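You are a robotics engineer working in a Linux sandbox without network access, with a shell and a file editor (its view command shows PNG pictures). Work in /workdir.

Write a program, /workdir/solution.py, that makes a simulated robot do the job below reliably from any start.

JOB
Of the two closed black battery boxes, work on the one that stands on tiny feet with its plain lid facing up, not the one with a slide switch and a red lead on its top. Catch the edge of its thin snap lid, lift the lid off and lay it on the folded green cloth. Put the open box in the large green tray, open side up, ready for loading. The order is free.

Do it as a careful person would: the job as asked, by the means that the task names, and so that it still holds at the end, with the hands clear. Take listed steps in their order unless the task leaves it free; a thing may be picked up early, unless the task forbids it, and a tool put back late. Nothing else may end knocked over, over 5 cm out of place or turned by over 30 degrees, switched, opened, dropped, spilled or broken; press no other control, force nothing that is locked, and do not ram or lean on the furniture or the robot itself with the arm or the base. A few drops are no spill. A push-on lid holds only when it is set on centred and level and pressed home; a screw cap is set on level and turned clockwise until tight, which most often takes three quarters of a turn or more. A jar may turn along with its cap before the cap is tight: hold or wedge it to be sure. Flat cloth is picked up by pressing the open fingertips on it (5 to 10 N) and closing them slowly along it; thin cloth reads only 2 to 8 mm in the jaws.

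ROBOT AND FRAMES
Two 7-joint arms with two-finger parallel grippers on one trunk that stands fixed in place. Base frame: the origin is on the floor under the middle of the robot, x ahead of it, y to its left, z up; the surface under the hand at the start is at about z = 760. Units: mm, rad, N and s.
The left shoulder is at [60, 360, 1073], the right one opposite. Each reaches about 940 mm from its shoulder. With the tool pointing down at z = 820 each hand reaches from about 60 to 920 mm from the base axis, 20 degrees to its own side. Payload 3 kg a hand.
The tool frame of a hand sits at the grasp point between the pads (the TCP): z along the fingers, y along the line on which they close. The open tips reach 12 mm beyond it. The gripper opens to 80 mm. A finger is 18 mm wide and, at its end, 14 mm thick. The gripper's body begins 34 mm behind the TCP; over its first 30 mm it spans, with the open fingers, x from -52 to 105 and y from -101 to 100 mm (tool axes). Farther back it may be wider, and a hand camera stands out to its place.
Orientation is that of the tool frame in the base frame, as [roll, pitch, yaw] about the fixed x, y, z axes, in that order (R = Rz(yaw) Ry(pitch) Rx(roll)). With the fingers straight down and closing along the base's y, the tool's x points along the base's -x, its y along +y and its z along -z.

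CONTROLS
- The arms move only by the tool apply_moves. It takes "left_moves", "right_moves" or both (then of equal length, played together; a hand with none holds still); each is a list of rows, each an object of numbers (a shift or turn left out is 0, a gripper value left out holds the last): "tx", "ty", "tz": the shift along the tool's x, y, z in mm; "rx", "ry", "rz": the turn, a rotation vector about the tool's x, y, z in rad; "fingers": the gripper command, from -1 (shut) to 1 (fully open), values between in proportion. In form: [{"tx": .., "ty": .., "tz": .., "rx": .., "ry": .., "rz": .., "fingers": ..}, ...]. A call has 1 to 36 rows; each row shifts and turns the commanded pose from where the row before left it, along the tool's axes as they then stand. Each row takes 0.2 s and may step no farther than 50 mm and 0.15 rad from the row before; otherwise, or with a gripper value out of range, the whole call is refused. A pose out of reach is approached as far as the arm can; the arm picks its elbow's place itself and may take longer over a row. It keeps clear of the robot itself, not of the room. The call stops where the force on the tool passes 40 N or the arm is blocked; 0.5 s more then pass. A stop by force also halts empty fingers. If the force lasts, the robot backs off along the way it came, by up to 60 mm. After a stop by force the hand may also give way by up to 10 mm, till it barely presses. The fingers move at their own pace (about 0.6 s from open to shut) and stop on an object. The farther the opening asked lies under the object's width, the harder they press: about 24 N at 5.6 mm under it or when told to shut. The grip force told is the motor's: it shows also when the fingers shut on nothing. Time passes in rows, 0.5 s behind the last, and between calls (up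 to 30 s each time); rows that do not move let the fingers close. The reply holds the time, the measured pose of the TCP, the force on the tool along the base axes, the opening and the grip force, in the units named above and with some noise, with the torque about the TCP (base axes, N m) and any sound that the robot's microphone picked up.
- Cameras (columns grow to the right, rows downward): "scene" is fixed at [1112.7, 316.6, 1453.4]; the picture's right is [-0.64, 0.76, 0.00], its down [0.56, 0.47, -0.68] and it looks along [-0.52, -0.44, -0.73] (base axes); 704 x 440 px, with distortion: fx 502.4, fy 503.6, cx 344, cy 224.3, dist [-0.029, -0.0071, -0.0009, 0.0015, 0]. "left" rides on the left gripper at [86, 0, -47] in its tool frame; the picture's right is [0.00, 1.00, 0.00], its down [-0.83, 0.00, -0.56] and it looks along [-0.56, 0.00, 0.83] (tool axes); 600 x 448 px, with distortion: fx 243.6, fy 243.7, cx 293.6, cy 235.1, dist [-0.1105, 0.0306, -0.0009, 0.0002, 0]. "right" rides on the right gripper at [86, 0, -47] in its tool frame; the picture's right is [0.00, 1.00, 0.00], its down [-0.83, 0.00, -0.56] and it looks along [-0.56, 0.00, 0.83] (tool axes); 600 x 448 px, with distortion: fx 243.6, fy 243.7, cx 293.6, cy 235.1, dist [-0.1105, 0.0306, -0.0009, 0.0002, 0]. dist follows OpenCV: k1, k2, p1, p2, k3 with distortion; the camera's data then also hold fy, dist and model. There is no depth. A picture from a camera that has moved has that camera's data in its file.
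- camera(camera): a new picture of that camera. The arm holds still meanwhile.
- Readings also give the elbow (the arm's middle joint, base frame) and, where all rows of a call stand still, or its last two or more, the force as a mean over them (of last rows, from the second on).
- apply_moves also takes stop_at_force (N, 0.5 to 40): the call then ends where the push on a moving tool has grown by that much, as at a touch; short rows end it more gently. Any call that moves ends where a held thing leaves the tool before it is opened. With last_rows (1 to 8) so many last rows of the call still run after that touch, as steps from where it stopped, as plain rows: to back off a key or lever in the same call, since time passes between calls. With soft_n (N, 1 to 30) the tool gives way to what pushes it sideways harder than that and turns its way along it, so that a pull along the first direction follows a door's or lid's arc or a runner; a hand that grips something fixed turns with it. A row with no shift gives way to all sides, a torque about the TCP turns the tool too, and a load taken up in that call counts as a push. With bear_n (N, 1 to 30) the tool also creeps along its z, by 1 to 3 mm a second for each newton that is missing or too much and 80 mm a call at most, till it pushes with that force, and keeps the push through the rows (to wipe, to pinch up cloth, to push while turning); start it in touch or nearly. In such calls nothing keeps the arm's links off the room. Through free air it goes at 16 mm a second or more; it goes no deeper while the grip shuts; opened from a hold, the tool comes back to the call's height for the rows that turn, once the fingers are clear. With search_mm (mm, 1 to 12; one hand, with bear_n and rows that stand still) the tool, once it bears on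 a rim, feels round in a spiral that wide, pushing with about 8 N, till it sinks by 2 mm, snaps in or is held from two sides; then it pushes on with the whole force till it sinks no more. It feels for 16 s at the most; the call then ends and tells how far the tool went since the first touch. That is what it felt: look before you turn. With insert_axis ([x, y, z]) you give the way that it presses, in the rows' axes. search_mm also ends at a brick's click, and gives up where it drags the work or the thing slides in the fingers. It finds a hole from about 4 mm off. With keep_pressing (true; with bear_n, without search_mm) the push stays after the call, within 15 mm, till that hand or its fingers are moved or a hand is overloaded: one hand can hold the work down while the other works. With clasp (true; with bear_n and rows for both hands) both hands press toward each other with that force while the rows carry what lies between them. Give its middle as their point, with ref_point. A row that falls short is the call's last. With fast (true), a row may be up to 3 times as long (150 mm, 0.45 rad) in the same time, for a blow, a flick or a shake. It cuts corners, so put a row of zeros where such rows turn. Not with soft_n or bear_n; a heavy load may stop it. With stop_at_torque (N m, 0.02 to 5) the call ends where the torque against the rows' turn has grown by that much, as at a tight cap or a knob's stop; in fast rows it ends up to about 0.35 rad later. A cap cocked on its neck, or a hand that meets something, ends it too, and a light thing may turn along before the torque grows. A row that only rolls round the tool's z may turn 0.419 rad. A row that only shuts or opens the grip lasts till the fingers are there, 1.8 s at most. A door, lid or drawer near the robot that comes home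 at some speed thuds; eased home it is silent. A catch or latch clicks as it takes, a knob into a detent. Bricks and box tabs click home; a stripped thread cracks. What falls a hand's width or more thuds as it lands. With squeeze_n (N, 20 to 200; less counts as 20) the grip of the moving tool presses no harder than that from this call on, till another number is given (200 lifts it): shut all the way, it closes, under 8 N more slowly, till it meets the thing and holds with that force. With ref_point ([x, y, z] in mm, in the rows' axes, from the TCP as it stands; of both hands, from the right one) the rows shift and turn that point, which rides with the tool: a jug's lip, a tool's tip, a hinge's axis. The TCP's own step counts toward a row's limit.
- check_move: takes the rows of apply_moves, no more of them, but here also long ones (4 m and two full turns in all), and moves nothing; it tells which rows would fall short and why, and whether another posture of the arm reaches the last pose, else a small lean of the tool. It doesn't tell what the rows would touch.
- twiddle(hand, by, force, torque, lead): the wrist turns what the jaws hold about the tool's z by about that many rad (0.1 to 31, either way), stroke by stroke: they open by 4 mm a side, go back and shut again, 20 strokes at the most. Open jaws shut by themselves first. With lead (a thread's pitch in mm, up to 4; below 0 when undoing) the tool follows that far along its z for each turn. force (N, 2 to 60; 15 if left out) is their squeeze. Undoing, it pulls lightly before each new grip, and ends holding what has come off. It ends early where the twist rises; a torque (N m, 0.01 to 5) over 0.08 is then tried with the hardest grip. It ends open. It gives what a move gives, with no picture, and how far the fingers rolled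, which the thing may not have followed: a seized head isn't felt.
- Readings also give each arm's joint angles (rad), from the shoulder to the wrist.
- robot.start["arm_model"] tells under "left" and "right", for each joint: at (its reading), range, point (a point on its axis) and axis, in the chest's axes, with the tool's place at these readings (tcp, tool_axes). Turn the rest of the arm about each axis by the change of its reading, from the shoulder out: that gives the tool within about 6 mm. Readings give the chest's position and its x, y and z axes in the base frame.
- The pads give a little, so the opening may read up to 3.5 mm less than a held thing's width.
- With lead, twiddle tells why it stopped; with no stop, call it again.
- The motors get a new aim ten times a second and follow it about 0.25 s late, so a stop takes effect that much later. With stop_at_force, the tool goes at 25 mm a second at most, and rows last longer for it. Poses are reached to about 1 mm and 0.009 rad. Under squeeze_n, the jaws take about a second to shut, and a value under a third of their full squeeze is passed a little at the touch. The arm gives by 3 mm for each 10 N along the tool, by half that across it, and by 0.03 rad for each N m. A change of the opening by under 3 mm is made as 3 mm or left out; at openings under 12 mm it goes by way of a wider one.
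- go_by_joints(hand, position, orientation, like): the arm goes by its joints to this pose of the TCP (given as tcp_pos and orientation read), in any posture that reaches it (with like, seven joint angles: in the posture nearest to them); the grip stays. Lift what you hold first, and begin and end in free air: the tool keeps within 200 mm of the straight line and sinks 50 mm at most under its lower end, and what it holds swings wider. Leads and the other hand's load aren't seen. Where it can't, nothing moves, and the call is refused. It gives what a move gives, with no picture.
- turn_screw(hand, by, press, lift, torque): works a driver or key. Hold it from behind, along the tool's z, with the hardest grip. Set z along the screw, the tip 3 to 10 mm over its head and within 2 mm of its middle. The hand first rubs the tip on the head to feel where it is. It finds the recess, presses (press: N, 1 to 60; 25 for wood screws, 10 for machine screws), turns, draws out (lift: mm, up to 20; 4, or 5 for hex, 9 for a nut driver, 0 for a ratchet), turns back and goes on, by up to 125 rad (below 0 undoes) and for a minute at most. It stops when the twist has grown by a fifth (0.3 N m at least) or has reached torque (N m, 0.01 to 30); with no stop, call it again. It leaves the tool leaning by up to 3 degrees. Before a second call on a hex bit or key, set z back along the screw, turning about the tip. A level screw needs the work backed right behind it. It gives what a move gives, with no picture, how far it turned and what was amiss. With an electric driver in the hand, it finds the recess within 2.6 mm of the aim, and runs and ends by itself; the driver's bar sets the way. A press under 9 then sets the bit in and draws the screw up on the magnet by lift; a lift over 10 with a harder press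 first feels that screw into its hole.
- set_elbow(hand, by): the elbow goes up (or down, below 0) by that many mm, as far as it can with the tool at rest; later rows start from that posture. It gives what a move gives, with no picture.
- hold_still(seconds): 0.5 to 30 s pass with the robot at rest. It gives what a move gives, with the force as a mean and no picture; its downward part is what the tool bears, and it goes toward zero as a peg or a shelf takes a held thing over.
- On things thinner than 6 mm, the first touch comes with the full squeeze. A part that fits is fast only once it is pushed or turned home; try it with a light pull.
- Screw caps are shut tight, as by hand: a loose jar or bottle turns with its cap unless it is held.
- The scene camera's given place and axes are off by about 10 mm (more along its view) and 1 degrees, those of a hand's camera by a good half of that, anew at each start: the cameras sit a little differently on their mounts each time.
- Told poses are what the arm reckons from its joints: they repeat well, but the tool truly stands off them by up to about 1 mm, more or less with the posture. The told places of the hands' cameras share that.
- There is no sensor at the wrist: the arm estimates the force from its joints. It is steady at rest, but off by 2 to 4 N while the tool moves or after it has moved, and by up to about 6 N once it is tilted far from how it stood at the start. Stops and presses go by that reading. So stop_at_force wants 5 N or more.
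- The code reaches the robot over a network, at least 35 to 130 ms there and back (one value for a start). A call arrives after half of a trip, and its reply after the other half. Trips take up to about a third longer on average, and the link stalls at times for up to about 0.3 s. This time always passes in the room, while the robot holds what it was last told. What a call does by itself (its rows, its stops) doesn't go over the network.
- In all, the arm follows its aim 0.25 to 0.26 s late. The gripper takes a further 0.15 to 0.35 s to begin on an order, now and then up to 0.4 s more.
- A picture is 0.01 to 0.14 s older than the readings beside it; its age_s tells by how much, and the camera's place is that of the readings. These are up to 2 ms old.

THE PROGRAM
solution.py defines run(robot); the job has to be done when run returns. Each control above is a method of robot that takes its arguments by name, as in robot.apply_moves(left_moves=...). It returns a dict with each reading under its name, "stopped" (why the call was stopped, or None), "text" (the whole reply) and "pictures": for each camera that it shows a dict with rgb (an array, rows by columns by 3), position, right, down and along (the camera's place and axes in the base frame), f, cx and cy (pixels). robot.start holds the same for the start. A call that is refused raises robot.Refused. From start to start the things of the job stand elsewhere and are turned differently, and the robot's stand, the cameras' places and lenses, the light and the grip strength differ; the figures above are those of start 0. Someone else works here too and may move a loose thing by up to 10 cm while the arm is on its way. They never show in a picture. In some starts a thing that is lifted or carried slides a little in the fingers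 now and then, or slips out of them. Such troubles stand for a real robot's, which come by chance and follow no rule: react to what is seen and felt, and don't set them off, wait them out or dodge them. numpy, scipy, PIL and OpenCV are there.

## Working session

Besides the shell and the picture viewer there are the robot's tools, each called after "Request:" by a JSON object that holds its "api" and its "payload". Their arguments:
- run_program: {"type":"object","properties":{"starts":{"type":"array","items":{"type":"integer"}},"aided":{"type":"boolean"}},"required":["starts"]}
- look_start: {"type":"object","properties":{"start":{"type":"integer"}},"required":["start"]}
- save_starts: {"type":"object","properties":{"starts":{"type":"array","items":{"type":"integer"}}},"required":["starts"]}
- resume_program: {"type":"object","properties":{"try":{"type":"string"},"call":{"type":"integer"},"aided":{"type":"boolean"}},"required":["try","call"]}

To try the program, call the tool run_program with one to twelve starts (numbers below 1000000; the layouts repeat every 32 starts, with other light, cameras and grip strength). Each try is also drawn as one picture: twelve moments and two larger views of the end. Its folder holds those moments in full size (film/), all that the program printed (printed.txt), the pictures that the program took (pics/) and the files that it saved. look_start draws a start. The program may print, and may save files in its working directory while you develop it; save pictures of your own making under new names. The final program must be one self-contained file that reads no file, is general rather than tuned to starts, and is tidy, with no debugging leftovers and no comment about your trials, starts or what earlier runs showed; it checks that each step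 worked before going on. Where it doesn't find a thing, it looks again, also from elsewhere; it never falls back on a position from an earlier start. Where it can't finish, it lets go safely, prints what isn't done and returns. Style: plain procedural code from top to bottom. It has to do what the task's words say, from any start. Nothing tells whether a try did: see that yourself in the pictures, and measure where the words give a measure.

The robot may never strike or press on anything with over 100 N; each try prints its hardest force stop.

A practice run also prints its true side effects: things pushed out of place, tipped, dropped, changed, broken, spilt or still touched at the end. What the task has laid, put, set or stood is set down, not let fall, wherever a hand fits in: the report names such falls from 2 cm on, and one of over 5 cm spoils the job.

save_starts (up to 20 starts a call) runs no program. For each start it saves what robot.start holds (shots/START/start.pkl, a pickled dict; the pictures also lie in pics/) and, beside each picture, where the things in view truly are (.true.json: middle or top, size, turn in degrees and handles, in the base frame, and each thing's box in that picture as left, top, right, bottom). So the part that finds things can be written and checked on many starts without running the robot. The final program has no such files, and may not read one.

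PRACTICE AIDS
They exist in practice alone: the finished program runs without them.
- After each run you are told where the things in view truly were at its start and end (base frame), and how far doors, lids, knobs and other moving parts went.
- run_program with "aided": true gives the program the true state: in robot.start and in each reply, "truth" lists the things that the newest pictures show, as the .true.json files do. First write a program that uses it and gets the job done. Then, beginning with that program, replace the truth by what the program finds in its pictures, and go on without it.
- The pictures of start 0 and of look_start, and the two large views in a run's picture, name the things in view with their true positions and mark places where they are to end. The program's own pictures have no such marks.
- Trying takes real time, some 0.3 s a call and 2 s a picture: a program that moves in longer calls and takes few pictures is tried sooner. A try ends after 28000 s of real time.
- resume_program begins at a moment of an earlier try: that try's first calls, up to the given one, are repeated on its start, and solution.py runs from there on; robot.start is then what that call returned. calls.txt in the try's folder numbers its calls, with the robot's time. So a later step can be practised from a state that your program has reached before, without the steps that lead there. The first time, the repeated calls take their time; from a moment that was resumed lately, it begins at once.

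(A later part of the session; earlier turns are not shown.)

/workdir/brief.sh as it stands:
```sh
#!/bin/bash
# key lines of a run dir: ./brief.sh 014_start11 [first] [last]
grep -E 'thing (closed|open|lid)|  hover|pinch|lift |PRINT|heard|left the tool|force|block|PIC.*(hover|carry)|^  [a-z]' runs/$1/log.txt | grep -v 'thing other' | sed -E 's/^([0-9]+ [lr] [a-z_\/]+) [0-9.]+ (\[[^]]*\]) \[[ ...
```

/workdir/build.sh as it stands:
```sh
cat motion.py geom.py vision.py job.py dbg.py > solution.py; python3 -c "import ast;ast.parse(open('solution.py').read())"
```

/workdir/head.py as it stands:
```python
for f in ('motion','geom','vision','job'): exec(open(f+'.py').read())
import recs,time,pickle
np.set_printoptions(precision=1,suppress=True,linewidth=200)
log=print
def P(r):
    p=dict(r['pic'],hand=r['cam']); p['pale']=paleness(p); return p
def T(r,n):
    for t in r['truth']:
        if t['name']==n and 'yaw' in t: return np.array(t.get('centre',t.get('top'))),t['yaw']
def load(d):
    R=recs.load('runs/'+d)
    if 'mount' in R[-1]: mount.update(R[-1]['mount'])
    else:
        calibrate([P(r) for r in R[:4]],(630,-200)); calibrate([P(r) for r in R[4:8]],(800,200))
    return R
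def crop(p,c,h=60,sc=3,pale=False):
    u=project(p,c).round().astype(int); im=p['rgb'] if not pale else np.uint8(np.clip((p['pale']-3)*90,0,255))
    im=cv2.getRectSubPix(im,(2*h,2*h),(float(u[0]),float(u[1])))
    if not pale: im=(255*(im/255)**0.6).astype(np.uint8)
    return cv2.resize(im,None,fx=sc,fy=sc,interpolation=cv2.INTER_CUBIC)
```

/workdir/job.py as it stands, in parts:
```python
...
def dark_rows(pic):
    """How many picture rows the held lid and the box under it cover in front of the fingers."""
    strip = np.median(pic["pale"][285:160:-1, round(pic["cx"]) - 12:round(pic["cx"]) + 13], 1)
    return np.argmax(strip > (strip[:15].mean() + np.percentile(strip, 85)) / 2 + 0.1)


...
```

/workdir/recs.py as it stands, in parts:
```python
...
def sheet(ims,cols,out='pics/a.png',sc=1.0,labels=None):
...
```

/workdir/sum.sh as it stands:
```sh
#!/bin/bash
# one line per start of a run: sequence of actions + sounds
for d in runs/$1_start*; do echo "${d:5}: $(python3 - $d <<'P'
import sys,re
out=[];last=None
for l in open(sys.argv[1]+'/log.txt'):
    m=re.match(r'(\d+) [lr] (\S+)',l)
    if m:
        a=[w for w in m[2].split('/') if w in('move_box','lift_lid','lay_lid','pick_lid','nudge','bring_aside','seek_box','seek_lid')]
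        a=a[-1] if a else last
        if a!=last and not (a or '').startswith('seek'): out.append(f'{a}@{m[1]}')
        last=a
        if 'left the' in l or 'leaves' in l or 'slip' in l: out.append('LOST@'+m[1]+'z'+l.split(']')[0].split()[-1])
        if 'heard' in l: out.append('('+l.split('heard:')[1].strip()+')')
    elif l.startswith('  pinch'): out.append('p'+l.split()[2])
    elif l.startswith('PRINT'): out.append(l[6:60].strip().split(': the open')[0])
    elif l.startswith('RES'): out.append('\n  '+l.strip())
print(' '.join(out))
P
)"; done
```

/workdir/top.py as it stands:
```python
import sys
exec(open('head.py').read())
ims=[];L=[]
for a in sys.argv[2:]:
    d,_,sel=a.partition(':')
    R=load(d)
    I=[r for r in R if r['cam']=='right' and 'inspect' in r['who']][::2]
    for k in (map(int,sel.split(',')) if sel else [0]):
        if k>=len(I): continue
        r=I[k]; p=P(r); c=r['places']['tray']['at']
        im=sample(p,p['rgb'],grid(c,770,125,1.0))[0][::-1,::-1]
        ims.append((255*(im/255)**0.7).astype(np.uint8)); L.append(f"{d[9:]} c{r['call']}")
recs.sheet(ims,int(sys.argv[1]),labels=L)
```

```bash
cd /workdir && grep -nE '^(14[2-9]|15[0-9]|16[0-4]) |^  (thing|plan|pick)' runs/024_start13/log.txt | cut -c1-200 | sed -n 1,60p; python3 top.py 4 024_start13:2,3,4,5
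```

```text
23:  thing [862.8 174.6 777.7] [-4.  -0.2 -0.1] 0.99 0.02 0.03
47:  thing [632.3 -59.  779.8] [121.5   0.4  -2.6] 1.0 0.03 0.04
145:  thing [629.8 -55.7 780. ] [122.1   0.6  -3.9] 0.7 0.03 0.04
165:142 PIC 36 r lift_lid ('box', [634, -54, 771], -141, 0) ('box lid', [630, -56, 806], -147, 1)
167:143 r lay_lid/carry 207.9 [646.3, -229.4, 817.7] [-3.14, -0.002, 2.138] [0.6, -0.1, 0.2] g 0.0 33.0  the held thing left the tool; the commanded 
168:144 r lay_lid/let_go/rise 209.5 [646.1, -229.1, 835.7] [-3.138, 0.002, 2.136] [1.6, -0.3, -0.6] g 0.0 33.6 
169:145 r seek_box/sightings/inspect/travel 212.3 [662.6, -111.4, 874.7] [3.141, -0.175, -3.14] [0.3, -0.6, 0.5] g 0.0 33.4 
170:146 PIC 37 r seek_box/sightings/inspect ('box', [634, -54, 771], -141, 0) ('box lid', [651, -177, 778], -151, 23)
171:147 r seek_box/sightings/inspect/travel 213.9 [662.6, -0.5, 874.3] [3.141, -0.175, -3.14] [1.0, 0.3, -0.5] g 0.0 33.3 
172:148 PIC 38 r seek_box/sightings/inspect ('box', [634, -54, 771], -141, 0) ('box lid', [651, -177, 778], -151, 23)
173:  thing [ 649.8 -177.8  777.9] [123.7  19.6   9.8] 1.0 0.02 0.04
174:  thing [633.2 -53.6 778.8] [129.4  -0.7  -5.1] 0.88 0.09 0.25
175:149 r view/travel 217.7 [656.5, -97.4, 959.1] [3.141, -0.175, -3.14] [0.7, 0.4, -0.5] g 0.0 33.7 
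176:150 PIC 39 r view ('box', [634, -54, 771], -141, 0) ('box lid', [651, -177, 778], -151, 23)
177:151 r seek_lid/sightings/inspect/travel 220.1 [679.3, -284.4, 873.6] [3.141, -0.177, -3.14] [1.0, -0.5, 1.0] g 0.0 33.6 
178:152 PIC 40 r seek_lid/sightings/inspect ('box', [634, -54, 771], -141, 0) ('box lid', [651, -177, 778], -151, 23)
179:153 r seek_lid/sightings/inspect/travel 221.8 [680.3, -174.2, 875.2] [3.14, -0.174, 3.14] [0.9, 0.2, -0.1] g 0.0 33.1 
180:154 PIC 41 r seek_lid/sightings/inspect ('box', [634, -54, 771], -141, 0) ('box lid', [651, -177, 778], -151, 23)
181:  thing [ 649.4 -177.5  778.2] [123.3  19.9  10. ] 1.0 0.03 0.04
182:155 r view/travel 224.8 [665.5, -328.5, 958.4] [3.14, -0.174, 3.14] [0.8, -0.9, -0.2] g 0.0 33.3 
183:156 PIC 42 r view ('box', [634, -54, 771], -141, 0) ('box lid', [651, -177, 778], -151, 23)
184:  plan 3.2 [ 644.5 -170.   775. ] -60 32
185:157 r pick_lid/travel 227.8 [644.7, -169.6, 835.0] [-3.14, 0.002, 2.089] [0.4, -0.6, 0.7] g 41.9 0.1 
186:158 r pick_lid/lower 230.5 [644.8, -169.7, 796.2] [-3.14, 0.002, 2.089] [1.4, -0.7, 1.4] g 41.9 0.1 
187:159 r pick_lid/lower 233.9 [645.1, -169.7, 778.9] [-3.14, 0.002, 2.089] [1.0, -0.5, -0.4] g 41.9 0.0 
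188:160 r pick_lid/fingers 235.1 [645.1, -169.7, 778.9] [-3.14, 0.002, 2.089] [0.9, -0.7, -0.3] g 31.4 43.3 
189:  picked -8.1 31.4
190:161 r pick_lid 237.0 [644.7, -170.2, 815.2] [-3.14, 0.002, 2.089] [0.0, -0.1, -0.3] g 1.0 43.0  the held thing left the tool; the commanded 
191:162 r pick_lid/let_go/rise 238.4 [644.1, -170.5, 835.1] [-3.14, 0.002, 2.089] [0.3, -1.8, -0.2] g 1.0 42.7 
192:163 r seek_box/sightings/inspect/travel 241.2 [666.2, -108.0, 874.4] [3.136, -0.174, 3.14] [1.1, -1.5, -0.5] g 1.0 44.0 
193:164 PIC 43 r seek_box/sightings/inspect ('box', [632, -67, 771], -145, 0) ('box lid', [674, -108, 854], -179, 90)
196:  thing [630.5 -67.2 778.9] [125.5   0.3  -2.2] 0.92 0.12 0.29
204:  thing [ 736.8 -207.8  761.7] [124.4  -0.1  -1.6] 0.95 0.02 0.02
205:  thing [630.7 -66.9 779.8] [124.6   2.1   2.4] 0.86 0.13 0.29
208:  plan 0.2 [ 736.8 -207.8  761.7] 34 68
213:  picked -0.9 66.2
225:  thing [629.6 -66.8 778.8] [125.5  -0.8  -5.5] 0.86 0.1 0.26
232:  thing [ 652.9 -327.4  783. ] [124.5  -1.2  -0.6] 0.98 0.04 0.04
```

View /workdir/pics/a.png

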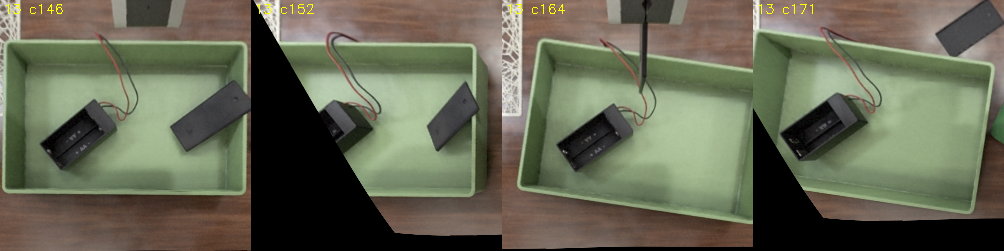

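```bash
cd /workdir && ./build.sh
```

```text
(no output)
```

Request:
{"api": "run_program", "payload": {"starts": [21,29,30,45,52,23], "aided": true}}

```text
start 21: the program ran to its end; ended at 126 s after 76 calls; force stops 0; side effects: none; picture: runs/025_start21/film.png
truly, at the start (base frame, mm): footed battery box middle [864.0, 123.0, 770.0], turned -94.0 degrees; folded cleaning cloth middle [670.0, -369.0, 770.0], turned -71.0 degrees; kit tray top [633.0, -140.0, 763.0], turned -90.0 degrees; kit tray middle [633.0, -140.0, 775.0], turned -90.0 degrees; purple nine volt battery middle [747.0, 216.0, 769.0], turned -89.0 degrees; alkaline battery middle [748.0, 239.0, 768.0], turned 3.0 degrees; alkaline battery middle [748.0, 253.0, 768.0], turned 3.0 degrees; red jumper wire middle [715.0, 312.0, 762.0]; red battery lead middle [765.0, 152.0, 771.0]; black battery lead middle [767.0, 154.0, 770.0]; red jumper wire middle [729.0, 314.0, 762.0]; barrel plug middle [750.0, 103.0, 766.0], turned 107.0 degrees; propeller middle [558.0, -566.0, 804.0], turned to 0.0 degrees (shut 0.0, open 360.0); black jumper wire middle [720.0, 353.0, 762.0]; motor module middle [550.0, -560.0, 780.0], turned -90.0 degrees; orange jumper wire middle [736.0, 354.0, 762.0]
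truly, at the end (base frame, mm): footed battery box middle [637.0, -95.0, 771.0], turned 179.0 degrees; folded cleaning cloth middle [670.0, -369.0, 770.0], turned -71.0 degrees; kit tray top [633.0, -141.0, 763.0], turned -90.0 degrees; propeller middle [558.0, -566.0, 804.0], turned to 0.0 degrees (shut 0.0, open 360.0); motor module middle [550.0, -560.0, 780.0], turned -90.0 degrees; lamp module middle [650.0, -560.0, 775.0], turned -90.0 degrees; red jumper wire middle [715.0, 312.0, 762.0]; black jumper wire middle [720.0, 353.0, 762.0]; red jumper wire middle [729.0, 314.0, 762.0]; footed battery box lid middle [670.0, -366.0, 781.0], turned 178.0 degrees; alkaline battery middle [748.0, 253.0, 768.0], turned 3.0 degrees; alkaline battery middle [748.0, 239.0, 768.0], turned 3.0 degrees; purple nine volt battery middle [747.0, 216.0, 769.0], turned -89.0 degrees; voltmeter module middle [750.0, -560.0, 771.0], turned -90.0 degrees; microphone board middle [797.0, 251.0, 766.0], turned -90.0 degrees; red battery lead middle [765.0, 152.0, 771.0]
truly, parts that move: propeller turns from 0 (shut) to 360 (open) degrees: 0 at the start, 0 to 0 on the way, 0 at the end; red button cap slides from 0 (shut) to 0 (open) mm: -0 at the start, -0 to -0 on the way, -0 at the end; green button cap slides from 0 (shut) to 0 (open) mm: -0 at the start, -0 to -0 on the way, -0 at the end; blue button cap slides from 0 (shut) to 0 (open) mm: -0 at the start, -0 to -0 on the way, -0 at the end; white button cap slides from 0 (shut) to 0 (open) mm: -0 at the start, -0 to -0 on the way, -0 at the end; yellow button cap slides from 0 (shut) to 0 (open) mm: -0 at the start, -0 to -0 on the way, -0 at the end; flat battery box switch slides from -3 (shut) to 0 (open) mm: -0 at the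 start, -0 to -0 on the way, -0 at the end
Done: the open box stands in the tray and its lid lies on the cloth.

start 29: the program ran to its end; ended at 130 s after 80 calls; force stops 0; side effects: none; picture: runs/025_start29/film.png
truly, at the start (base frame, mm): footed battery box middle [814.0, 73.0, 770.0], turned -94.0 degrees; folded cleaning cloth middle [651.0, -453.0, 770.0], turned -93.0 degrees; kit tray top [607.0, -196.0, 763.0], turned 94.0 degrees; red jumper wire middle [665.0, 262.0, 762.0]; red jumper wire middle [679.0, 264.0, 762.0]; alkaline battery middle [698.0, 203.0, 768.0], turned 3.0 degrees; black jumper wire middle [670.0, 303.0, 762.0]; alkaline battery middle [698.0, 189.0, 768.0], turned 3.0 degrees; purple nine volt battery middle [697.0, 166.0, 769.0], turned -89.0 degrees; orange jumper wire middle [686.0, 304.0, 762.0]; green jumper wire middle [692.0, 308.0, 762.0]; white jumper wire middle [698.0, 303.0, 762.0]; kit tray middle [607.0, -196.0, 775.0], turned 94.0 degrees; blue jumper wire middle [705.0, 308.0, 762.0]; yellow jumper wire middle [711.0, 298.0, 762.0]; microphone board middle [747.0, 201.0, 766.0], turned -90.0 degrees
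truly, at the end (base frame, mm): footed battery box middle [608.0, -149.0, 771.0], turned 175.0 degrees; folded cleaning cloth middle [651.0, -453.0, 770.0], turned -93.0 degrees; kit tray top [607.0, -196.0, 763.0], turned 94.0 degrees; propeller middle [508.0, -616.0, 804.0], turned to 0.0 degrees (shut 0.0, open 360.0); motor module middle [500.0, -610.0, 780.0], turned -90.0 degrees; footed battery box lid middle [646.0, -450.0, 781.0], turned 175.0 degrees; lamp module middle [600.0, -610.0, 775.0], turned -90.0 degrees; red probe lead middle [699.0, 479.0, 766.0]; voltmeter module middle [700.0, -610.0, 771.0], turned -90.0 degrees; purple nine volt battery middle [697.0, 166.0, 769.0], turned -89.0 degrees; red battery lead middle [715.0, 102.0, 771.0]; black battery lead middle [717.0, 104.0, 770.0]; flat battery box middle [739.0, 127.0, 771.0], turned 86.0 degrees; table mat middle [800.0, 150.0, 761.0], turned -90.0 degrees; barrel plug middle [700.0, 53.0, 766.0], turned 110.0 degrees; kit tray middle [607.0, -196.0, 775.0], turned 94.0 degrees
truly, parts that move: propeller turns from 0 (shut) to 360 (open) degrees: 0 at the start, 0 to 0 on the way, 0 at the end; yellow button cap slides from 0 (shut) to 0 (open) mm: -0 at the start, -0 to -0 on the way, -0 at the end; flat battery box switch slides from -3 (shut) to 0 (open) mm: -0 at the start, -0 to -0 on the way, -0 at the end; red button cap slides from 0 (shut) to 0 (open) mm: -0 at the start, -0 to -0 on the way, -0 at the end; green button cap slides from 0 (shut) to 0 (open) mm: -0 at the start, -0 to -0 on the way, -0 at the end; blue button cap slides from 0 (shut) to 0 (open) mm: -0 at the start, -0 to -0 on the way, -0 at the end; white button cap slides from 0 (shut) to 0 (open) mm: -0 at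 the start, -0 to -0 on the way, -0 at the end
Done: the open box stands in the tray and its lid lies on the cloth.

start 30: the program ran to its end; ended at 198 s after 135 calls; force stops 0; side effects: none; picture: runs/025_start30/film.png
truly, at the start (base frame, mm): footed battery box middle [864.0, 73.0, 770.0], turned -94.0 degrees; folded cleaning cloth middle [660.0, -418.0, 770.0], turned -86.0 degrees; kit tray top [633.0, -190.0, 763.0], turned -90.0 degrees; kit tray middle [633.0, -190.0, 775.0], turned -90.0 degrees; red jumper wire middle [715.0, 262.0, 762.0]; red jumper wire middle [729.0, 264.0, 762.0]; black jumper wire middle [720.0, 303.0, 762.0]; alkaline battery middle [748.0, 203.0, 768.0], turned 3.0 degrees; alkaline battery middle [748.0, 189.0, 768.0], turned 3.0 degrees; purple nine volt battery middle [747.0, 166.0, 769.0], turned -89.0 degrees; orange jumper wire middle [736.0, 304.0, 762.0]; green jumper wire middle [742.0, 308.0, 762.0]; white jumper wire middle [748.0, 303.0, 762.0]; blue jumper wire middle [755.0, 308.0, 762.0]; yellow jumper wire middle [761.0, 298.0, 762.0]; red battery lead middle [765.0, 102.0, 771.0]
truly, at the end (base frame, mm): footed battery box middle [636.0, -149.0, 771.0], turned 166.0 degrees; folded cleaning cloth middle [660.0, -418.0, 770.0], turned -86.0 degrees; kit tray top [633.0, -190.0, 763.0], turned -90.0 degrees; propeller middle [558.0, -616.0, 804.0], turned to 0.0 degrees (shut 0.0, open 360.0); motor module middle [550.0, -610.0, 780.0], turned -90.0 degrees; footed battery box lid middle [660.0, -417.0, 781.0], turned 177.0 degrees; lamp module middle [650.0, -610.0, 775.0], turned -90.0 degrees; alkaline battery middle [748.0, 203.0, 768.0], turned 3.0 degrees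; alkaline battery middle [748.0, 189.0, 768.0], turned 3.0 degrees; red probe lead middle [749.0, 479.0, 766.0]; purple nine volt battery middle [747.0, 166.0, 769.0], turned -89.0 degrees; voltmeter module middle [750.0, -610.0, 771.0], turned -90.0 degrees; microphone board middle [797.0, 200.0, 766.0], turned -90.0 degrees; footed box plug middle [629.0, -235.0, 766.0], turned -96.0 degrees; black probe lead middle [749.0, 540.0, 766.0]; line sensor middle [832.0, 268.0, 765.0], turned -83.0 degrees
truly, parts that move: propeller turns from 0 (shut) to 360 (open) degrees: 0 at the start, 0 to 0 on the way, 0 at the end; yellow button cap slides from 0 (shut) to 0 (open) mm: -0 at the start, -0 to -0 on the way, -0 at the end; flat battery box switch slides from -3 (shut) to 0 (open) mm: -0 at the start, -0 to -0 on the way, -0 at the end; red button cap slides from 0 (shut) to 0 (open) mm: -0 at the start, -0 to -0 on the way, -0 at the end; green button cap slides from 0 (shut) to 0 (open) mm: -0 at the start, -0 to -0 on the way, -0 at the end; blue button cap slides from 0 (shut) to 0 (open) mm: -0 at the start, -0 to -0 on the way, -0 at the end; white button cap slides from 0 (shut) to 0 (open) mm: -0 at the start, -0 to -0 on the way, -0 at the end
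Done: the open box stands in the tray and its lid lies on the cloth.

start 45: the program ran to its end; ended at 306 s after 215 calls; force stops 0; side effects: lamp module tipped; volt module tipped; cloth tipped; lamp module on the floor; volt module on the floor; cloth on the floor; picture: runs/025_start45/film.png
truly, at the start (base frame, mm): footed battery box middle [864.0, 173.0, 770.0], turned -94.0 degrees; folded cleaning cloth middle [663.0, -333.0, 770.0], turned 63.0 degrees; kit tray top [633.0, -90.0, 763.0], turned -90.0 degrees; kit tray middle [633.0, -90.0, 775.0], turned -90.0 degrees; red jumper wire middle [715.0, 362.0, 762.0]; red jumper wire middle [729.0, 364.0, 762.0]; alkaline battery middle [748.0, 303.0, 768.0], turned 3.0 degrees; purple nine volt battery middle [747.0, 266.0, 769.0], turned -89.0 degrees; alkaline battery middle [748.0, 289.0, 768.0], turned 3.0 degrees; black jumper wire middle [720.0, 403.0, 762.0]; orange jumper wire middle [736.0, 404.0, 762.0]; green jumper wire middle [742.0, 408.0, 762.0]; white jumper wire middle [748.0, 403.0, 762.0]; blue jumper wire middle [755.0, 408.0, 762.0]; red battery lead middle [765.0, 202.0, 771.0]; yellow jumper wire middle [761.0, 398.0, 762.0]
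truly, at the end (base frame, mm): footed battery box middle [694.0, -549.0, 772.0], turned -178.0 degrees; kit tray top [673.0, -479.0, 762.0], turned -88.0 degrees; propeller middle [558.0, -516.0, 804.0], turned to 0.0 degrees (shut 0.0, open 360.0); motor module middle [550.0, -510.0, 780.0], turned -90.0 degrees; kit tray middle [673.0, -479.0, 774.0], turned -88.0 degrees; footed battery box lid middle [694.0, -548.0, 783.0], turned -178.0 degrees; red jumper wire middle [715.0, 362.0, 762.0]; red jumper pin middle [700.0, 421.0, 763.0], turned 106.0 degrees; black jumper pin middle [730.0, 360.0, 763.0], turned -73.0 degrees; red jumper wire middle [729.0, 364.0, 762.0]; black jumper wire middle [720.0, 403.0, 762.0]; orange jumper pin middle [737.0, 356.0, 763.0], turned -91.0 degrees; alkaline battery middle [748.0, 303.0, 768.0], turned 3.0 degrees; green jumper pin middle [742.0, 362.0, 763.0], turned -82.0 degrees; alkaline battery middle [748.0, 289.0, 768.0], turned 3.0 degrees; red battery lead middle [706.0, -577.0, 776.0]
truly, parts that move: red button cap slides from 0 (shut) to 0 (open) mm: -0 at the start, -0 to -0 on the way, -0 at the end; green button cap slides from 0 (shut) to 0 (open) mm: -0 at the start, -0 to -0 on the way, -0 at the end; blue button cap slides from 0 (shut) to 0 (open) mm: -0 at the start, -0 to -0 on the way, -0 at the end; white button cap slides from 0 (shut) to 0 (open) mm: -0 at the start, -0 to -0 on the way, -0 at the end; propeller turns from 0 (shut) to 360 (open) degrees: 0 at the start, 0 to 0 on the way, 0 at the end; yellow button cap slides from 0 (shut) to 0 (open) mm: -0 at the start, -0 to -0 on the way, -0 at the end; flat battery box switch slides from -3 (shut) to 0 (open) mm: -0 at the start, -0 to -0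 on the way, -0 at the end
Not done: the battery box was not found standing on its feet

start 52: the program ran to its end; ended at 131 s after 97 calls; force stops 0; side effects: none; picture: runs/025_start52/film.png
truly, at the start (base frame, mm): footed battery box middle [864.0, 73.0, 770.0], turned -94.0 degrees; folded cleaning cloth middle [638.0, -422.0, 770.0], turned -83.0 degrees; kit tray top [699.0, -209.0, 762.0], turned -171.0 degrees; kit tray middle [699.0, -209.0, 774.0], turned -171.0 degrees; purple nine volt battery middle [747.0, 166.0, 769.0], turned -89.0 degrees; alkaline battery middle [748.0, 189.0, 768.0], turned 3.0 degrees; alkaline battery middle [748.0, 203.0, 768.0], turned 3.0 degrees; red jumper wire middle [715.0, 262.0, 762.0]; red battery lead middle [765.0, 102.0, 771.0]; black battery lead middle [767.0, 104.0, 770.0]; red jumper wire middle [729.0, 264.0, 762.0]; orange jumper pin middle [737.0, 256.0, 763.0], turned -91.0 degrees; flat battery box middle [789.0, 127.0, 771.0], turned 86.0 degrees; microphone board middle [797.0, 200.0, 766.0], turned -90.0 degrees; flat battery box lid middle [789.0, 127.0, 762.0], turned 86.0 degrees; black jumper wire middle [720.0, 303.0, 762.0]
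truly, at the end (base frame, mm): footed battery box middle [655.0, -214.0, 771.0], turned -96.0 degrees; folded cleaning cloth middle [638.0, -422.0, 770.0], turned -83.0 degrees; kit tray top [700.0, -210.0, 762.0], turned -171.0 degrees; propeller middle [558.0, -616.0, 804.0], turned to 0.0 degrees (shut 0.0, open 360.0); motor module middle [550.0, -610.0, 780.0], turned -90.0 degrees; footed battery box lid middle [640.0, -418.0, 781.0], turned -95.0 degrees; lamp module middle [650.0, -610.0, 775.0], turned -90.0 degrees; alkaline battery middle [748.0, 189.0, 768.0], turned 3.0 degrees; purple nine volt battery middle [747.0, 166.0, 769.0], turned -89.0 degrees; voltmeter module middle [750.0, -610.0, 771.0], turned -90.0 degrees; red battery lead middle [765.0, 102.0, 771.0]; black battery lead middle [767.0, 104.0, 770.0]; flat battery box lid middle [789.0, 127.0, 762.0], turned 86.0 degrees; gas sensor middle [820.0, 152.0, 769.0], turned -92.0 degrees; flat battery box middle [789.0, 127.0, 771.0], turned 86.0 degrees; barrel plug middle [750.0, 53.0, 766.0], turned 116.0 degrees
truly, parts that move: propeller turns from 0 (shut) to 360 (open) degrees: 0 at the start, 0 to 0 on the way, 0 at the end; yellow button cap slides from 0 (shut) to 0 (open) mm: -0 at the start, -0 to -0 on the way, -0 at the end; flat battery box switch slides from -3 (shut) to 0 (open) mm: -0 at the start, -0 to -0 on the way, -0 at the end; gas sensor trimmer turns from -120 (shut) to 120 (open) degrees: -0 at the start, -0 to -0 on the way, -0 at the end; microphone board trimmer turns from -120 (shut) to 120 (open) degrees: -0 at the start, -0 to -0 on the way, -0 at the end; red button cap slides from 0 (shut) to 0 (open) mm: -0 at the start, -0 to -0 on the way, -0 at the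 end; green button cap slides from 0 (shut) to 0 (open) mm: -0 at the start, -0 to -0 on the way, -0 at the end; blue button cap slides from 0 (shut) to 0 (open) mm: -0 at the start, -0 to -0 on the way, -0 at the end
Done: the open box stands in the tray and its lid lies on the cloth.

start 23: the program ran to its end; ended at 133 s after 88 calls; force stops 0; side effects: none; picture: runs/025_start23/film.png
truly, at the start (base frame, mm): footed battery box middle [864.0, 123.0, 770.0], turned -94.0 degrees; folded cleaning cloth middle [702.0, -411.0, 770.0], turned -90.0 degrees; kit tray top [695.0, -176.0, 762.0], turned 19.0 degrees; red jumper wire middle [715.0, 312.0, 762.0]; alkaline battery middle [748.0, 253.0, 768.0], turned 3.0 degrees; red jumper wire middle [729.0, 314.0, 762.0]; alkaline battery middle [748.0, 239.0, 768.0], turned 3.0 degrees; purple nine volt battery middle [747.0, 216.0, 769.0], turned -89.0 degrees; black jumper wire middle [720.0, 353.0, 762.0]; orange jumper wire middle [736.0, 354.0, 762.0]; green jumper wire middle [742.0, 358.0, 762.0]; white jumper wire middle [748.0, 353.0, 762.0]; blue jumper wire middle [755.0, 358.0, 762.0]; yellow jumper wire middle [761.0, 348.0, 762.0]; microphone board middle [797.0, 250.0, 766.0], turned -90.0 degrees; red battery lead middle [765.0, 152.0, 771.0]
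truly, at the end (base frame, mm): footed battery box middle [651.0, -188.0, 771.0], turned -91.0 degrees; folded cleaning cloth middle [702.0, -411.0, 770.0], turned -90.0 degrees; kit tray top [695.0, -176.0, 762.0], turned 19.0 degrees; propeller middle [558.0, -566.0, 804.0], turned to 0.0 degrees (shut 0.0, open 360.0); motor module middle [550.0, -560.0, 780.0], turned -90.0 degrees; lamp module middle [650.0, -560.0, 775.0], turned -90.0 degrees; red jumper wire middle [715.0, 312.0, 762.0]; footed battery box lid middle [700.0, -408.0, 781.0], turned -91.0 degrees; alkaline battery middle [748.0, 253.0, 768.0], turned 3.0 degrees; alkaline battery middle [748.0, 239.0, 768.0], turned 3.0 degrees; purple nine volt battery middle [747.0, 216.0, 769.0], turned -89.0 degrees; voltmeter module middle [750.0, -560.0, 771.0], turned -90.0 degrees; microphone board middle [797.0, 250.0, 766.0], turned -90.0 degrees; red battery lead middle [765.0, 152.0, 771.0]; black battery lead middle [767.0, 154.0, 770.0]; digit display middle [827.0, 251.0, 767.0], turned -93.0 degrees
truly, parts that move: propeller turns from 0 (shut) to 360 (open) degrees: 0 at the start, 0 to 0 on the way, 0 at the end; yellow button cap slides from 0 (shut) to 0 (open) mm: -0 at the start, -0 to -0 on the way, -0 at the end; flat battery box switch slides from -3 (shut) to 0 (open) mm: -0 at the start, -0 to -0 on the way, -0 at the end; red button cap slides from 0 (shut) to 0 (open) mm: -0 at the start, -0 to -0 on the way, -0 at the end; green button cap slides from 0 (shut) to 0 (open) mm: -0 at the start, -0 to -0 on the way, -0 at the end; blue button cap slides from 0 (shut) to 0 (open) mm: -0 at the start, -0 to -0 on the way, -0 at the end; white button cap slides from 0 (shut) to 0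 (open) mm: -0 at the start, -0 to -0 on the way, -0 at the end
Done: the open box stands in the tray and its lid lies on the cloth.
```

```bash
cd /workdir && ./sum.sh 025; ./brief.sh 025_start45 1 70
```

```text
025_start21: move_box@22 (pop) lift_lid@45 p1.3 lay_lid@57 Done
025_start23: move_box@22 lift_lid@45 (pop) p2.1 lay_lid@69 Done
025_start29: move_box@22 (pop) lift_lid@45 p1.3 lay_lid@61 Done
025_start30: move_box@22 (pop) (snap) lift_lid@45 p2.1 (pop) p1.9 lay_lid@89 move_box@107 Done
025_start45: move_box@22 LOST@27z816.5 bring_aside@28 move_box@29 move_box@44 LOST@50z820.5 bring_aside@51 move_box@52 move_box@67 (pop) lift_lid@91 (snap) p2.1 p1.9 p2.3 lay_lid@141 (thud, thud, thud, thud) (thud) Not done: the battery box was not found standing on it
025_start52: move_box@22 lift_lid@45 (pop) p2.1 lay_lid@60 Done
 mount [ 4.6 0. 11.9 -0.1 0.2 0.6] [-4. -4.6 -2.1 0.4 0.1 -0.3] [635. -90.] [ 654.9 -328.2] [864. 171.3 780.5 3.1 0. -0. ] 4
 thing [865. 172.6 777.4] [175.9 0.4 0.3] 0.98 0.03 0.03
23 PIC 10 l move_box/hover ('box',[864,173,770],-94,0) ('box lid',[864,173,779],-94,0)
 hover [864.9 172.3 777.5] [176.2 0.4 0.3] 0.97
27 l move_box [855.3,172.7,816.5] g 22.6 0.1 the held thing left the tool; the commanded 
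 thing [858. 173.3 777.6] [177.3 -0.5 0.7] 0.96 0.03 0.04
45 PIC 17 l move_box/hover ('box',[857,174,770],-93,0) ('box lid',[857,174,779],-93,0)
 hover [857.6 173. 777.6] [177.2 -0.5 0.7] 1.0
50 l move_box [841.3,63.1,820.5] g 22.6 0.1 the held thing left the tool; the commanded 
 thing [831.4 72.5 777.2] [ 0.6 0.1 -1.1] 0.98 0.03 0.04
68 PIC 24 l move_box/hover ('box',[831,73,770],-90,0) ('box lid',[831,73,779],-90,0)
 hover [831.1 72.6 777.2] [ 0.5 0.1 -1.1] 1.0
75 l move_box/stand_in_tray/carry [648.9,-113.4,929.9] g 32.5 35.4 heard: pop
76 PIC 25 l move_box/stand_in_tray/carry ('box',[650,-122,920],-178,3) ('box lid',[649,-123,932],-178,1)
80 l move_box/lower [633.1,-35.4,787.2] g 32.5 35.2 TOUCH 
81 l move_box/lower [633.2,-35.5,786.2] g 32.5 35.0 TOUCH 
 thing [633.8 -42.7 782.8] [91.5 0.2 -3.5] 0.99 0.02 0.04
92 PIC 29 r lift_lid/hover ('box',[634,-43,771],-178,0) ('box lid',[634,-43,782],-178,0)
 hover [633.8 -44.1 782.8] [91.4 0.2 -3.5] 0.89
94 r lift_lid/feel_top [634.3,-43.6,795.5] g 14.9 0.0 TOUCH heard: snap
 pinch 795.4 2.1 2.2 2.2 31.9 False
 lift 9 47 1 31.9
 pinch 795.4 1.9 1.9 1.8 31.9 False
 lift 9 46 5 31.9
 lift 26 46 0 31.9
 pinch 795.4 2.3 2.4 2.3 31.9 False
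 lift 9 43 5 31.9
 lift 26 43 5 31.9
142 PIC 38 r lay_lid/carry ('box',[654,-327,796],-179,7) ('box lid',[654,-328,807],-179,7)
143 r lay_lid/carry [675.8,-437.3,819.1] g 31.6 34.4 heard: thud,thud,thud,thud
144 PIC 39 r lay_lid/carry ('box',[676,-436,795],-178,7) ('box lid',[676,-437,806],-178,7)
146 PIC 40 r lay_lid/carry ('box',[694,-546,795],-178,7) ('box lid',[694,-547,806],-178,7)
147 r lay_lid/carry [693.5,-548.1,819.0] g 31.6 33.8 heard: thud
148 PIC 41 r lay_lid/carry ('box',[694,-547,795],-178,7) ('box lid',[694,-547,806],-178,7)
150 PIC 42 r lay_lid/carry ('box',[694,-547,795],-178,7) ('box lid',[694,-548,806],-178,7)
152 PIC 43 r lay_lid/carry ('box',[694,-546,796],-178,7) ('box lid',[694,-547,807],-178,7)
154 PIC 44 r lay_lid/carry ('box',[694,-547,795],-178,7) ('box lid',[694,-548,806],-178,7)
156 PIC 45 r lay_lid/carry ('box',[694,-547,795],-178,7) ('box lid',[694,-548,806],-178,7)
158 PIC 46 r lay_lid/carry ('box',[693,-546,795],-178,7) ('box lid',[694,-547,806],-178,7)
160 PIC 47 r lay_lid/carry ('box',[694,-547,795],-178,7) ('box lid',[694,-548,806],-178,7)
162 r lay_lid/lower [693.2,-548.7,794.7] g 31.9 34.6 TOUCH 
 thing [ 604.7 -561.7 767.9] [95.2 -6.2 -3.1] 0.62 0.15 0.16
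 thing [ 693.6 -548.1 783.7] [91.8 1.5 -5.4] 0.95 0.04 0.06
 thing [ 693.9 -548.3 783.3] [91.9 0.9 -4. ] 0.97 0.04 0.07
 thing [ 693.6 -548.3 783.9] [92. 0.4 -5.1] 0.94 0.04 0.07
 thing [ 602.7 -446.2 762.7] [90.5 2. 9.9] 0.62 0.08 0.18
 thing [ 600.1 -552. 777. ] [93.4 -3. 17.4] 0.62 0.1 0.18
PRINT Not done: the battery box was not found standing on its feet
```

View /workdir/runs/025_start45/film.png

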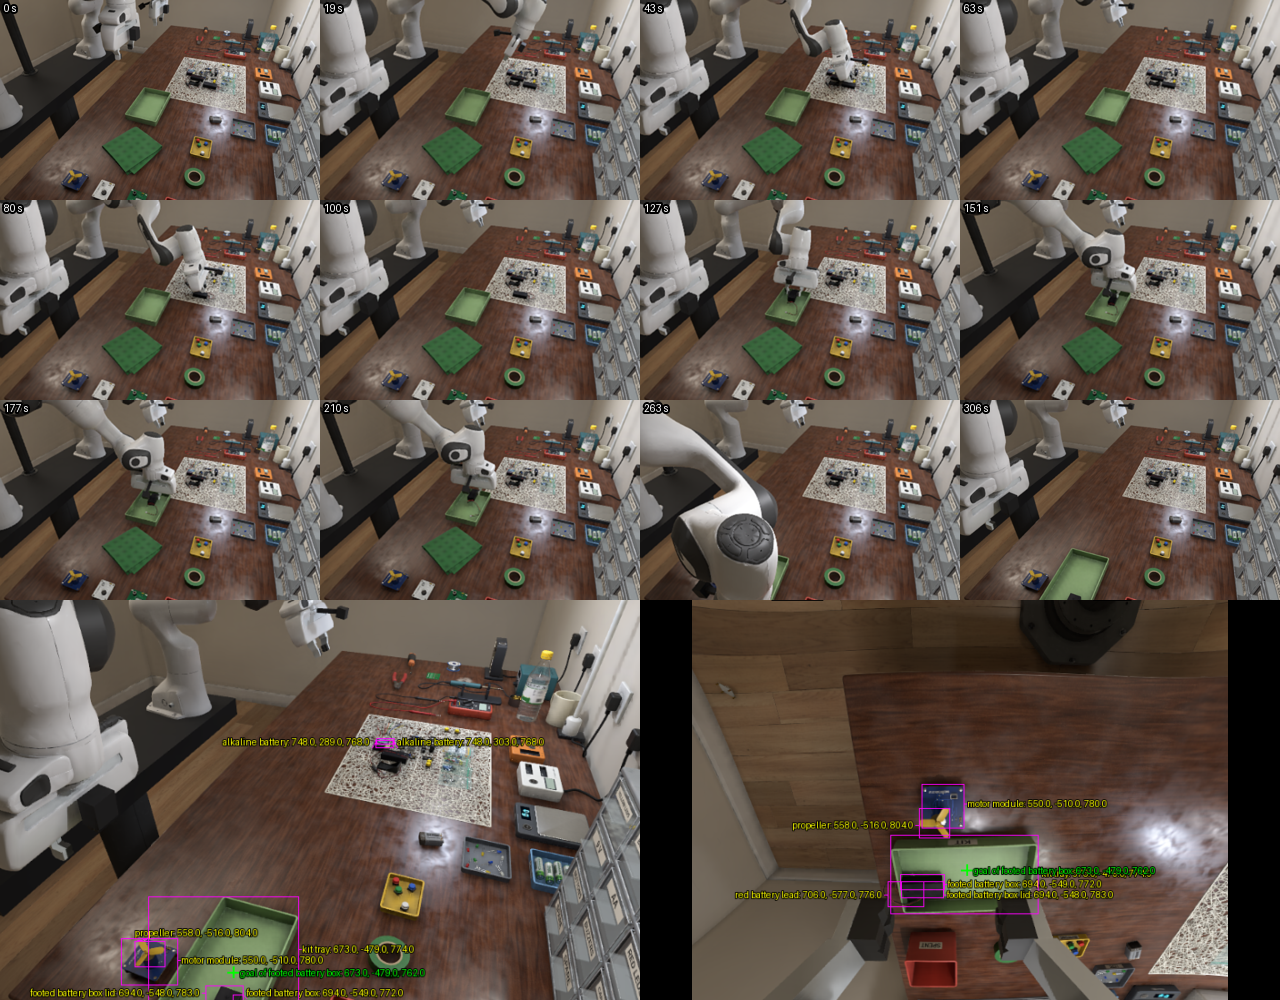

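```bash
cd /workdir && grep -E 'PIC.*lift_lid|pinch|  lift' runs/025_start45/log.txt | cut -c1-150; cat > /tmp/a.py <<'E'
exec(open('head.py').read())
import sys
R=load('025_start45')
ims=[];L=[]
for i,r in enumerate(R):
    if r['who']=='lift_lid':
        p=P(r); im=p['rgb'][130:330,190:400]
        im=(255*(im/255)**0.7).astype(np.uint8)
        ims.append(im);L.append(f"{i} c{r['call']} {dark_rows(p)}")
recs.sheet(ims,4,sc=1.5,labels=L)
E
python3 /tmp/a.py
```

```text
92 PIC 29 r lift_lid/hover ('box', [634, -43, 771], -178, 0) ('box lid', [634, -43, 782], -178, 0)
  pinch 795.4 2.1 2.2 2.2 31.9 False
108 PIC 30 r lift_lid ('box', [633, -44, 771], -179, 0) ('box lid', [633, -43, 782], -179, 0)
110 PIC 31 r lift_lid ('box', [634, -43, 781], -179, 1) ('box lid', [634, -43, 792], -179, 1)
  lift 9 47 1 31.9
  pinch 795.4 1.9 1.9 1.8 31.9 False
123 PIC 32 r lift_lid ('box', [634, -43, 771], -179, 0) ('box lid', [634, -43, 782], -179, 0)
125 PIC 33 r lift_lid ('box', [633, -44, 780], -179, 1) ('box lid', [634, -44, 791], -179, 1)
  lift 9 46 5 31.9
127 PIC 34 r lift_lid ('box', [634, -42, 797], -179, 1) ('box lid', [634, -42, 808], -179, 1)
  lift 26 46 0 31.9
  pinch 795.4 2.3 2.4 2.3 31.9 False
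136 PIC 35 r lift_lid ('box', [634, -44, 771], -179, 0) ('box lid', [634, -44, 782], -179, 0)
138 PIC 36 r lift_lid ('box', [634, -44, 780], -179, 0) ('box lid', [634, -44, 791], -179, 0)
  lift 9 43 5 31.9
140 PIC 37 r lift_lid ('box', [633, -44, 798], -179, 0) ('box lid', [633, -44, 809], -179, 0)
  lift 26 43 5 31.9
```

View /workdir/pics/a.png

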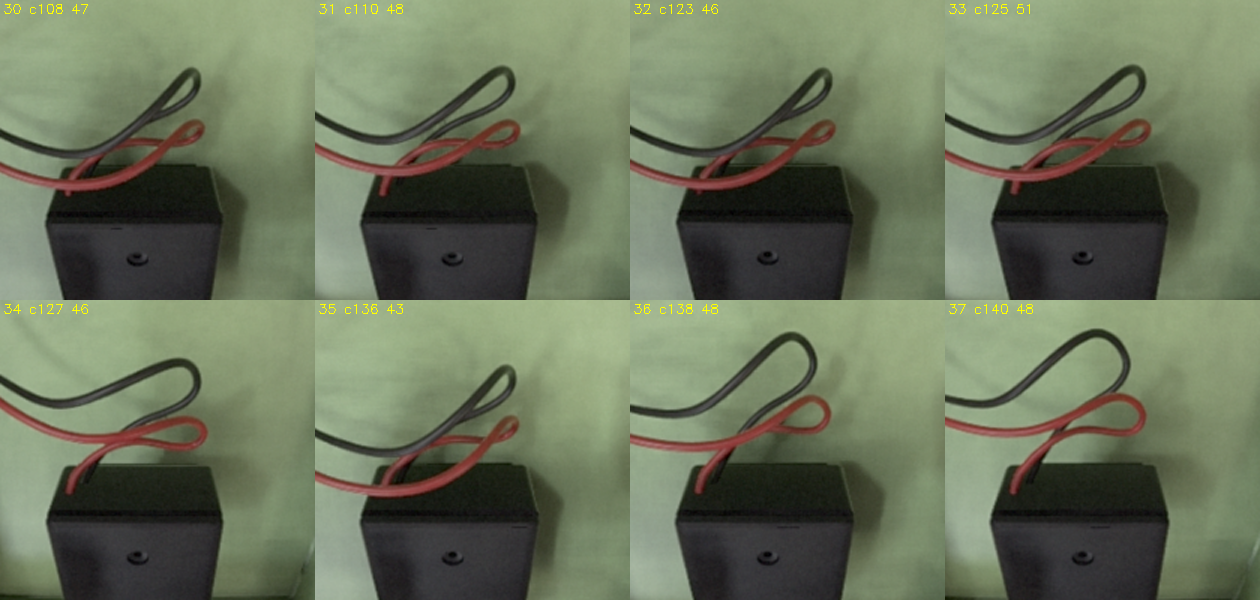

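```bash
cd /workdir && for d in runs/01[3-4]_* runs/02[4-5]_*; do echo "${d:5}: $(grep -E '^  pinch|heard' $d/log.txt | sed -E 's/.*heard: /</; s/  pinch /[/' | tr '\n' ' ' | cut -c1-330)"; done
cat > /tmp/a.py <<'E'
exec(open('head.py').read())
R=load('025_start45')
ims=[];L=[]
for i in (25,26,27,29):
    r=R[i]; p=P(r); c=T(r,'footed battery box')[0]
    ims.append(crop(p,c,h=55 if i in(26,27) else 90,sc=5 if i in (26,27) else 3)); L.append(f"{i} c{r['call']}")
recs.sheet(ims,2,labels=L)
E
python3 /tmp/a.py
```

```text
013_start7: <pop <snap <pop <pop 
013_start8: <pop <pop 
014_start10: <pop <snap <pop <pop 
014_start11: <pop <snap [792.7 2.2 1.8 32.0  [792.7 2.2 2.2 32.0  [792.7 2.4 2.4 32.0  [792.7 2.7 2.8 32.0  [792.7 3.0 2.9 32.0  <pop <pop <snap [792.9 2.4 2.5 17.9  [792.9 2.4 2.4 17.8  [792.9 2.6 2.6 17.8  [792.9 3.0 2.9 17.9  
014_start12: <pop <snap <pop <pop 
014_start13: <pop <snap <pop <pop <snap <pop <pop 
014_start14: [794.3 2.2 1.9 32.1  <pop <pop 
014_start15: <pop <snap [793.6 2.8 2.9 32.4  [793.6 1.9 2.2 32.4  [793.6 1.6 1.5 32.1  [793.6 1.4 1.4 32.1  [793.6 1.2 1.2 31.9  <pop <pop 
014_start16: <pop [792.6 2.0 3.5 1.6  [792.6 3.1 2.9 0.1  [792.6 2.6 2.6 0.0  [792.6 3.0 2.2 0.0  [792.6 2.9 6.6 0.0  
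014_start17: <pop <pop 
014_start20: <pop <snap <pop <pop [792.4 2.4 2.6 32.2  [792.4 2.1 2.0 32.2  [792.4 2.6 1.7 32.0  [792.4 2.1 1.6 31.8  
014_start9: <pop <snap <pop <pop 
024_start13: <pop <snap [793.6 2.1 2.0 2.0 31.7 False <pop [793.6 1.9 2.0 1.7 31.7 True [793.6 2.3 2.3 2.0 31.7 True [793.6 2.0 1.9 1.8 31.7 True [793.6 1.7 1.7 1.7 31.7 True [793.6 2.5 2.4 2.1 31.7 True [793.3 1.3 1.3 1.5 31.7 True 
024_start17: <pop [793.4 2.1 2.1 1.9 32.0 True 
024_start20: <pop [792.7 2.1 2.0 1.9 31.8 True 
024_start25: <pop [794.0 2.1 2.0 1.7 31.9 True [794.0 1.9 1.8 1.7 31.7 True [794.0 2.3 2.3 2.0 31.9 True [794.0 2.0 2.1 2.0 31.7 True [794.0 1.7 1.7 1.9 31.7 True [794.0 2.5 2.6 2.6 32.1 True [795.3 1.3 1.4 0.7 31.9 True 
025_start21: <pop [794.6 1.3 1.2 1.2 31.8 True 
025_start23: <pop [793.5 2.1 2.1 0.9 31.8 True 
025_start29: <pop [795.1 1.3 1.2 1.2 31.6 True 
025_start30: <pop <snap [795.6 2.1 2.3 2.3 32.1 False <pop [795.6 1.9 1.4 0.9 31.9 True 
025_start45: <pop <snap [795.4 2.1 2.2 2.2 31.9 False [795.4 1.9 1.9 1.8 31.9 False [795.4 2.3 2.4 2.3 31.9 False <thud, thud, thud, thud <thud 
025_start52: <pop [793.6 2.1 2.2 2.0 31.9 True 
```

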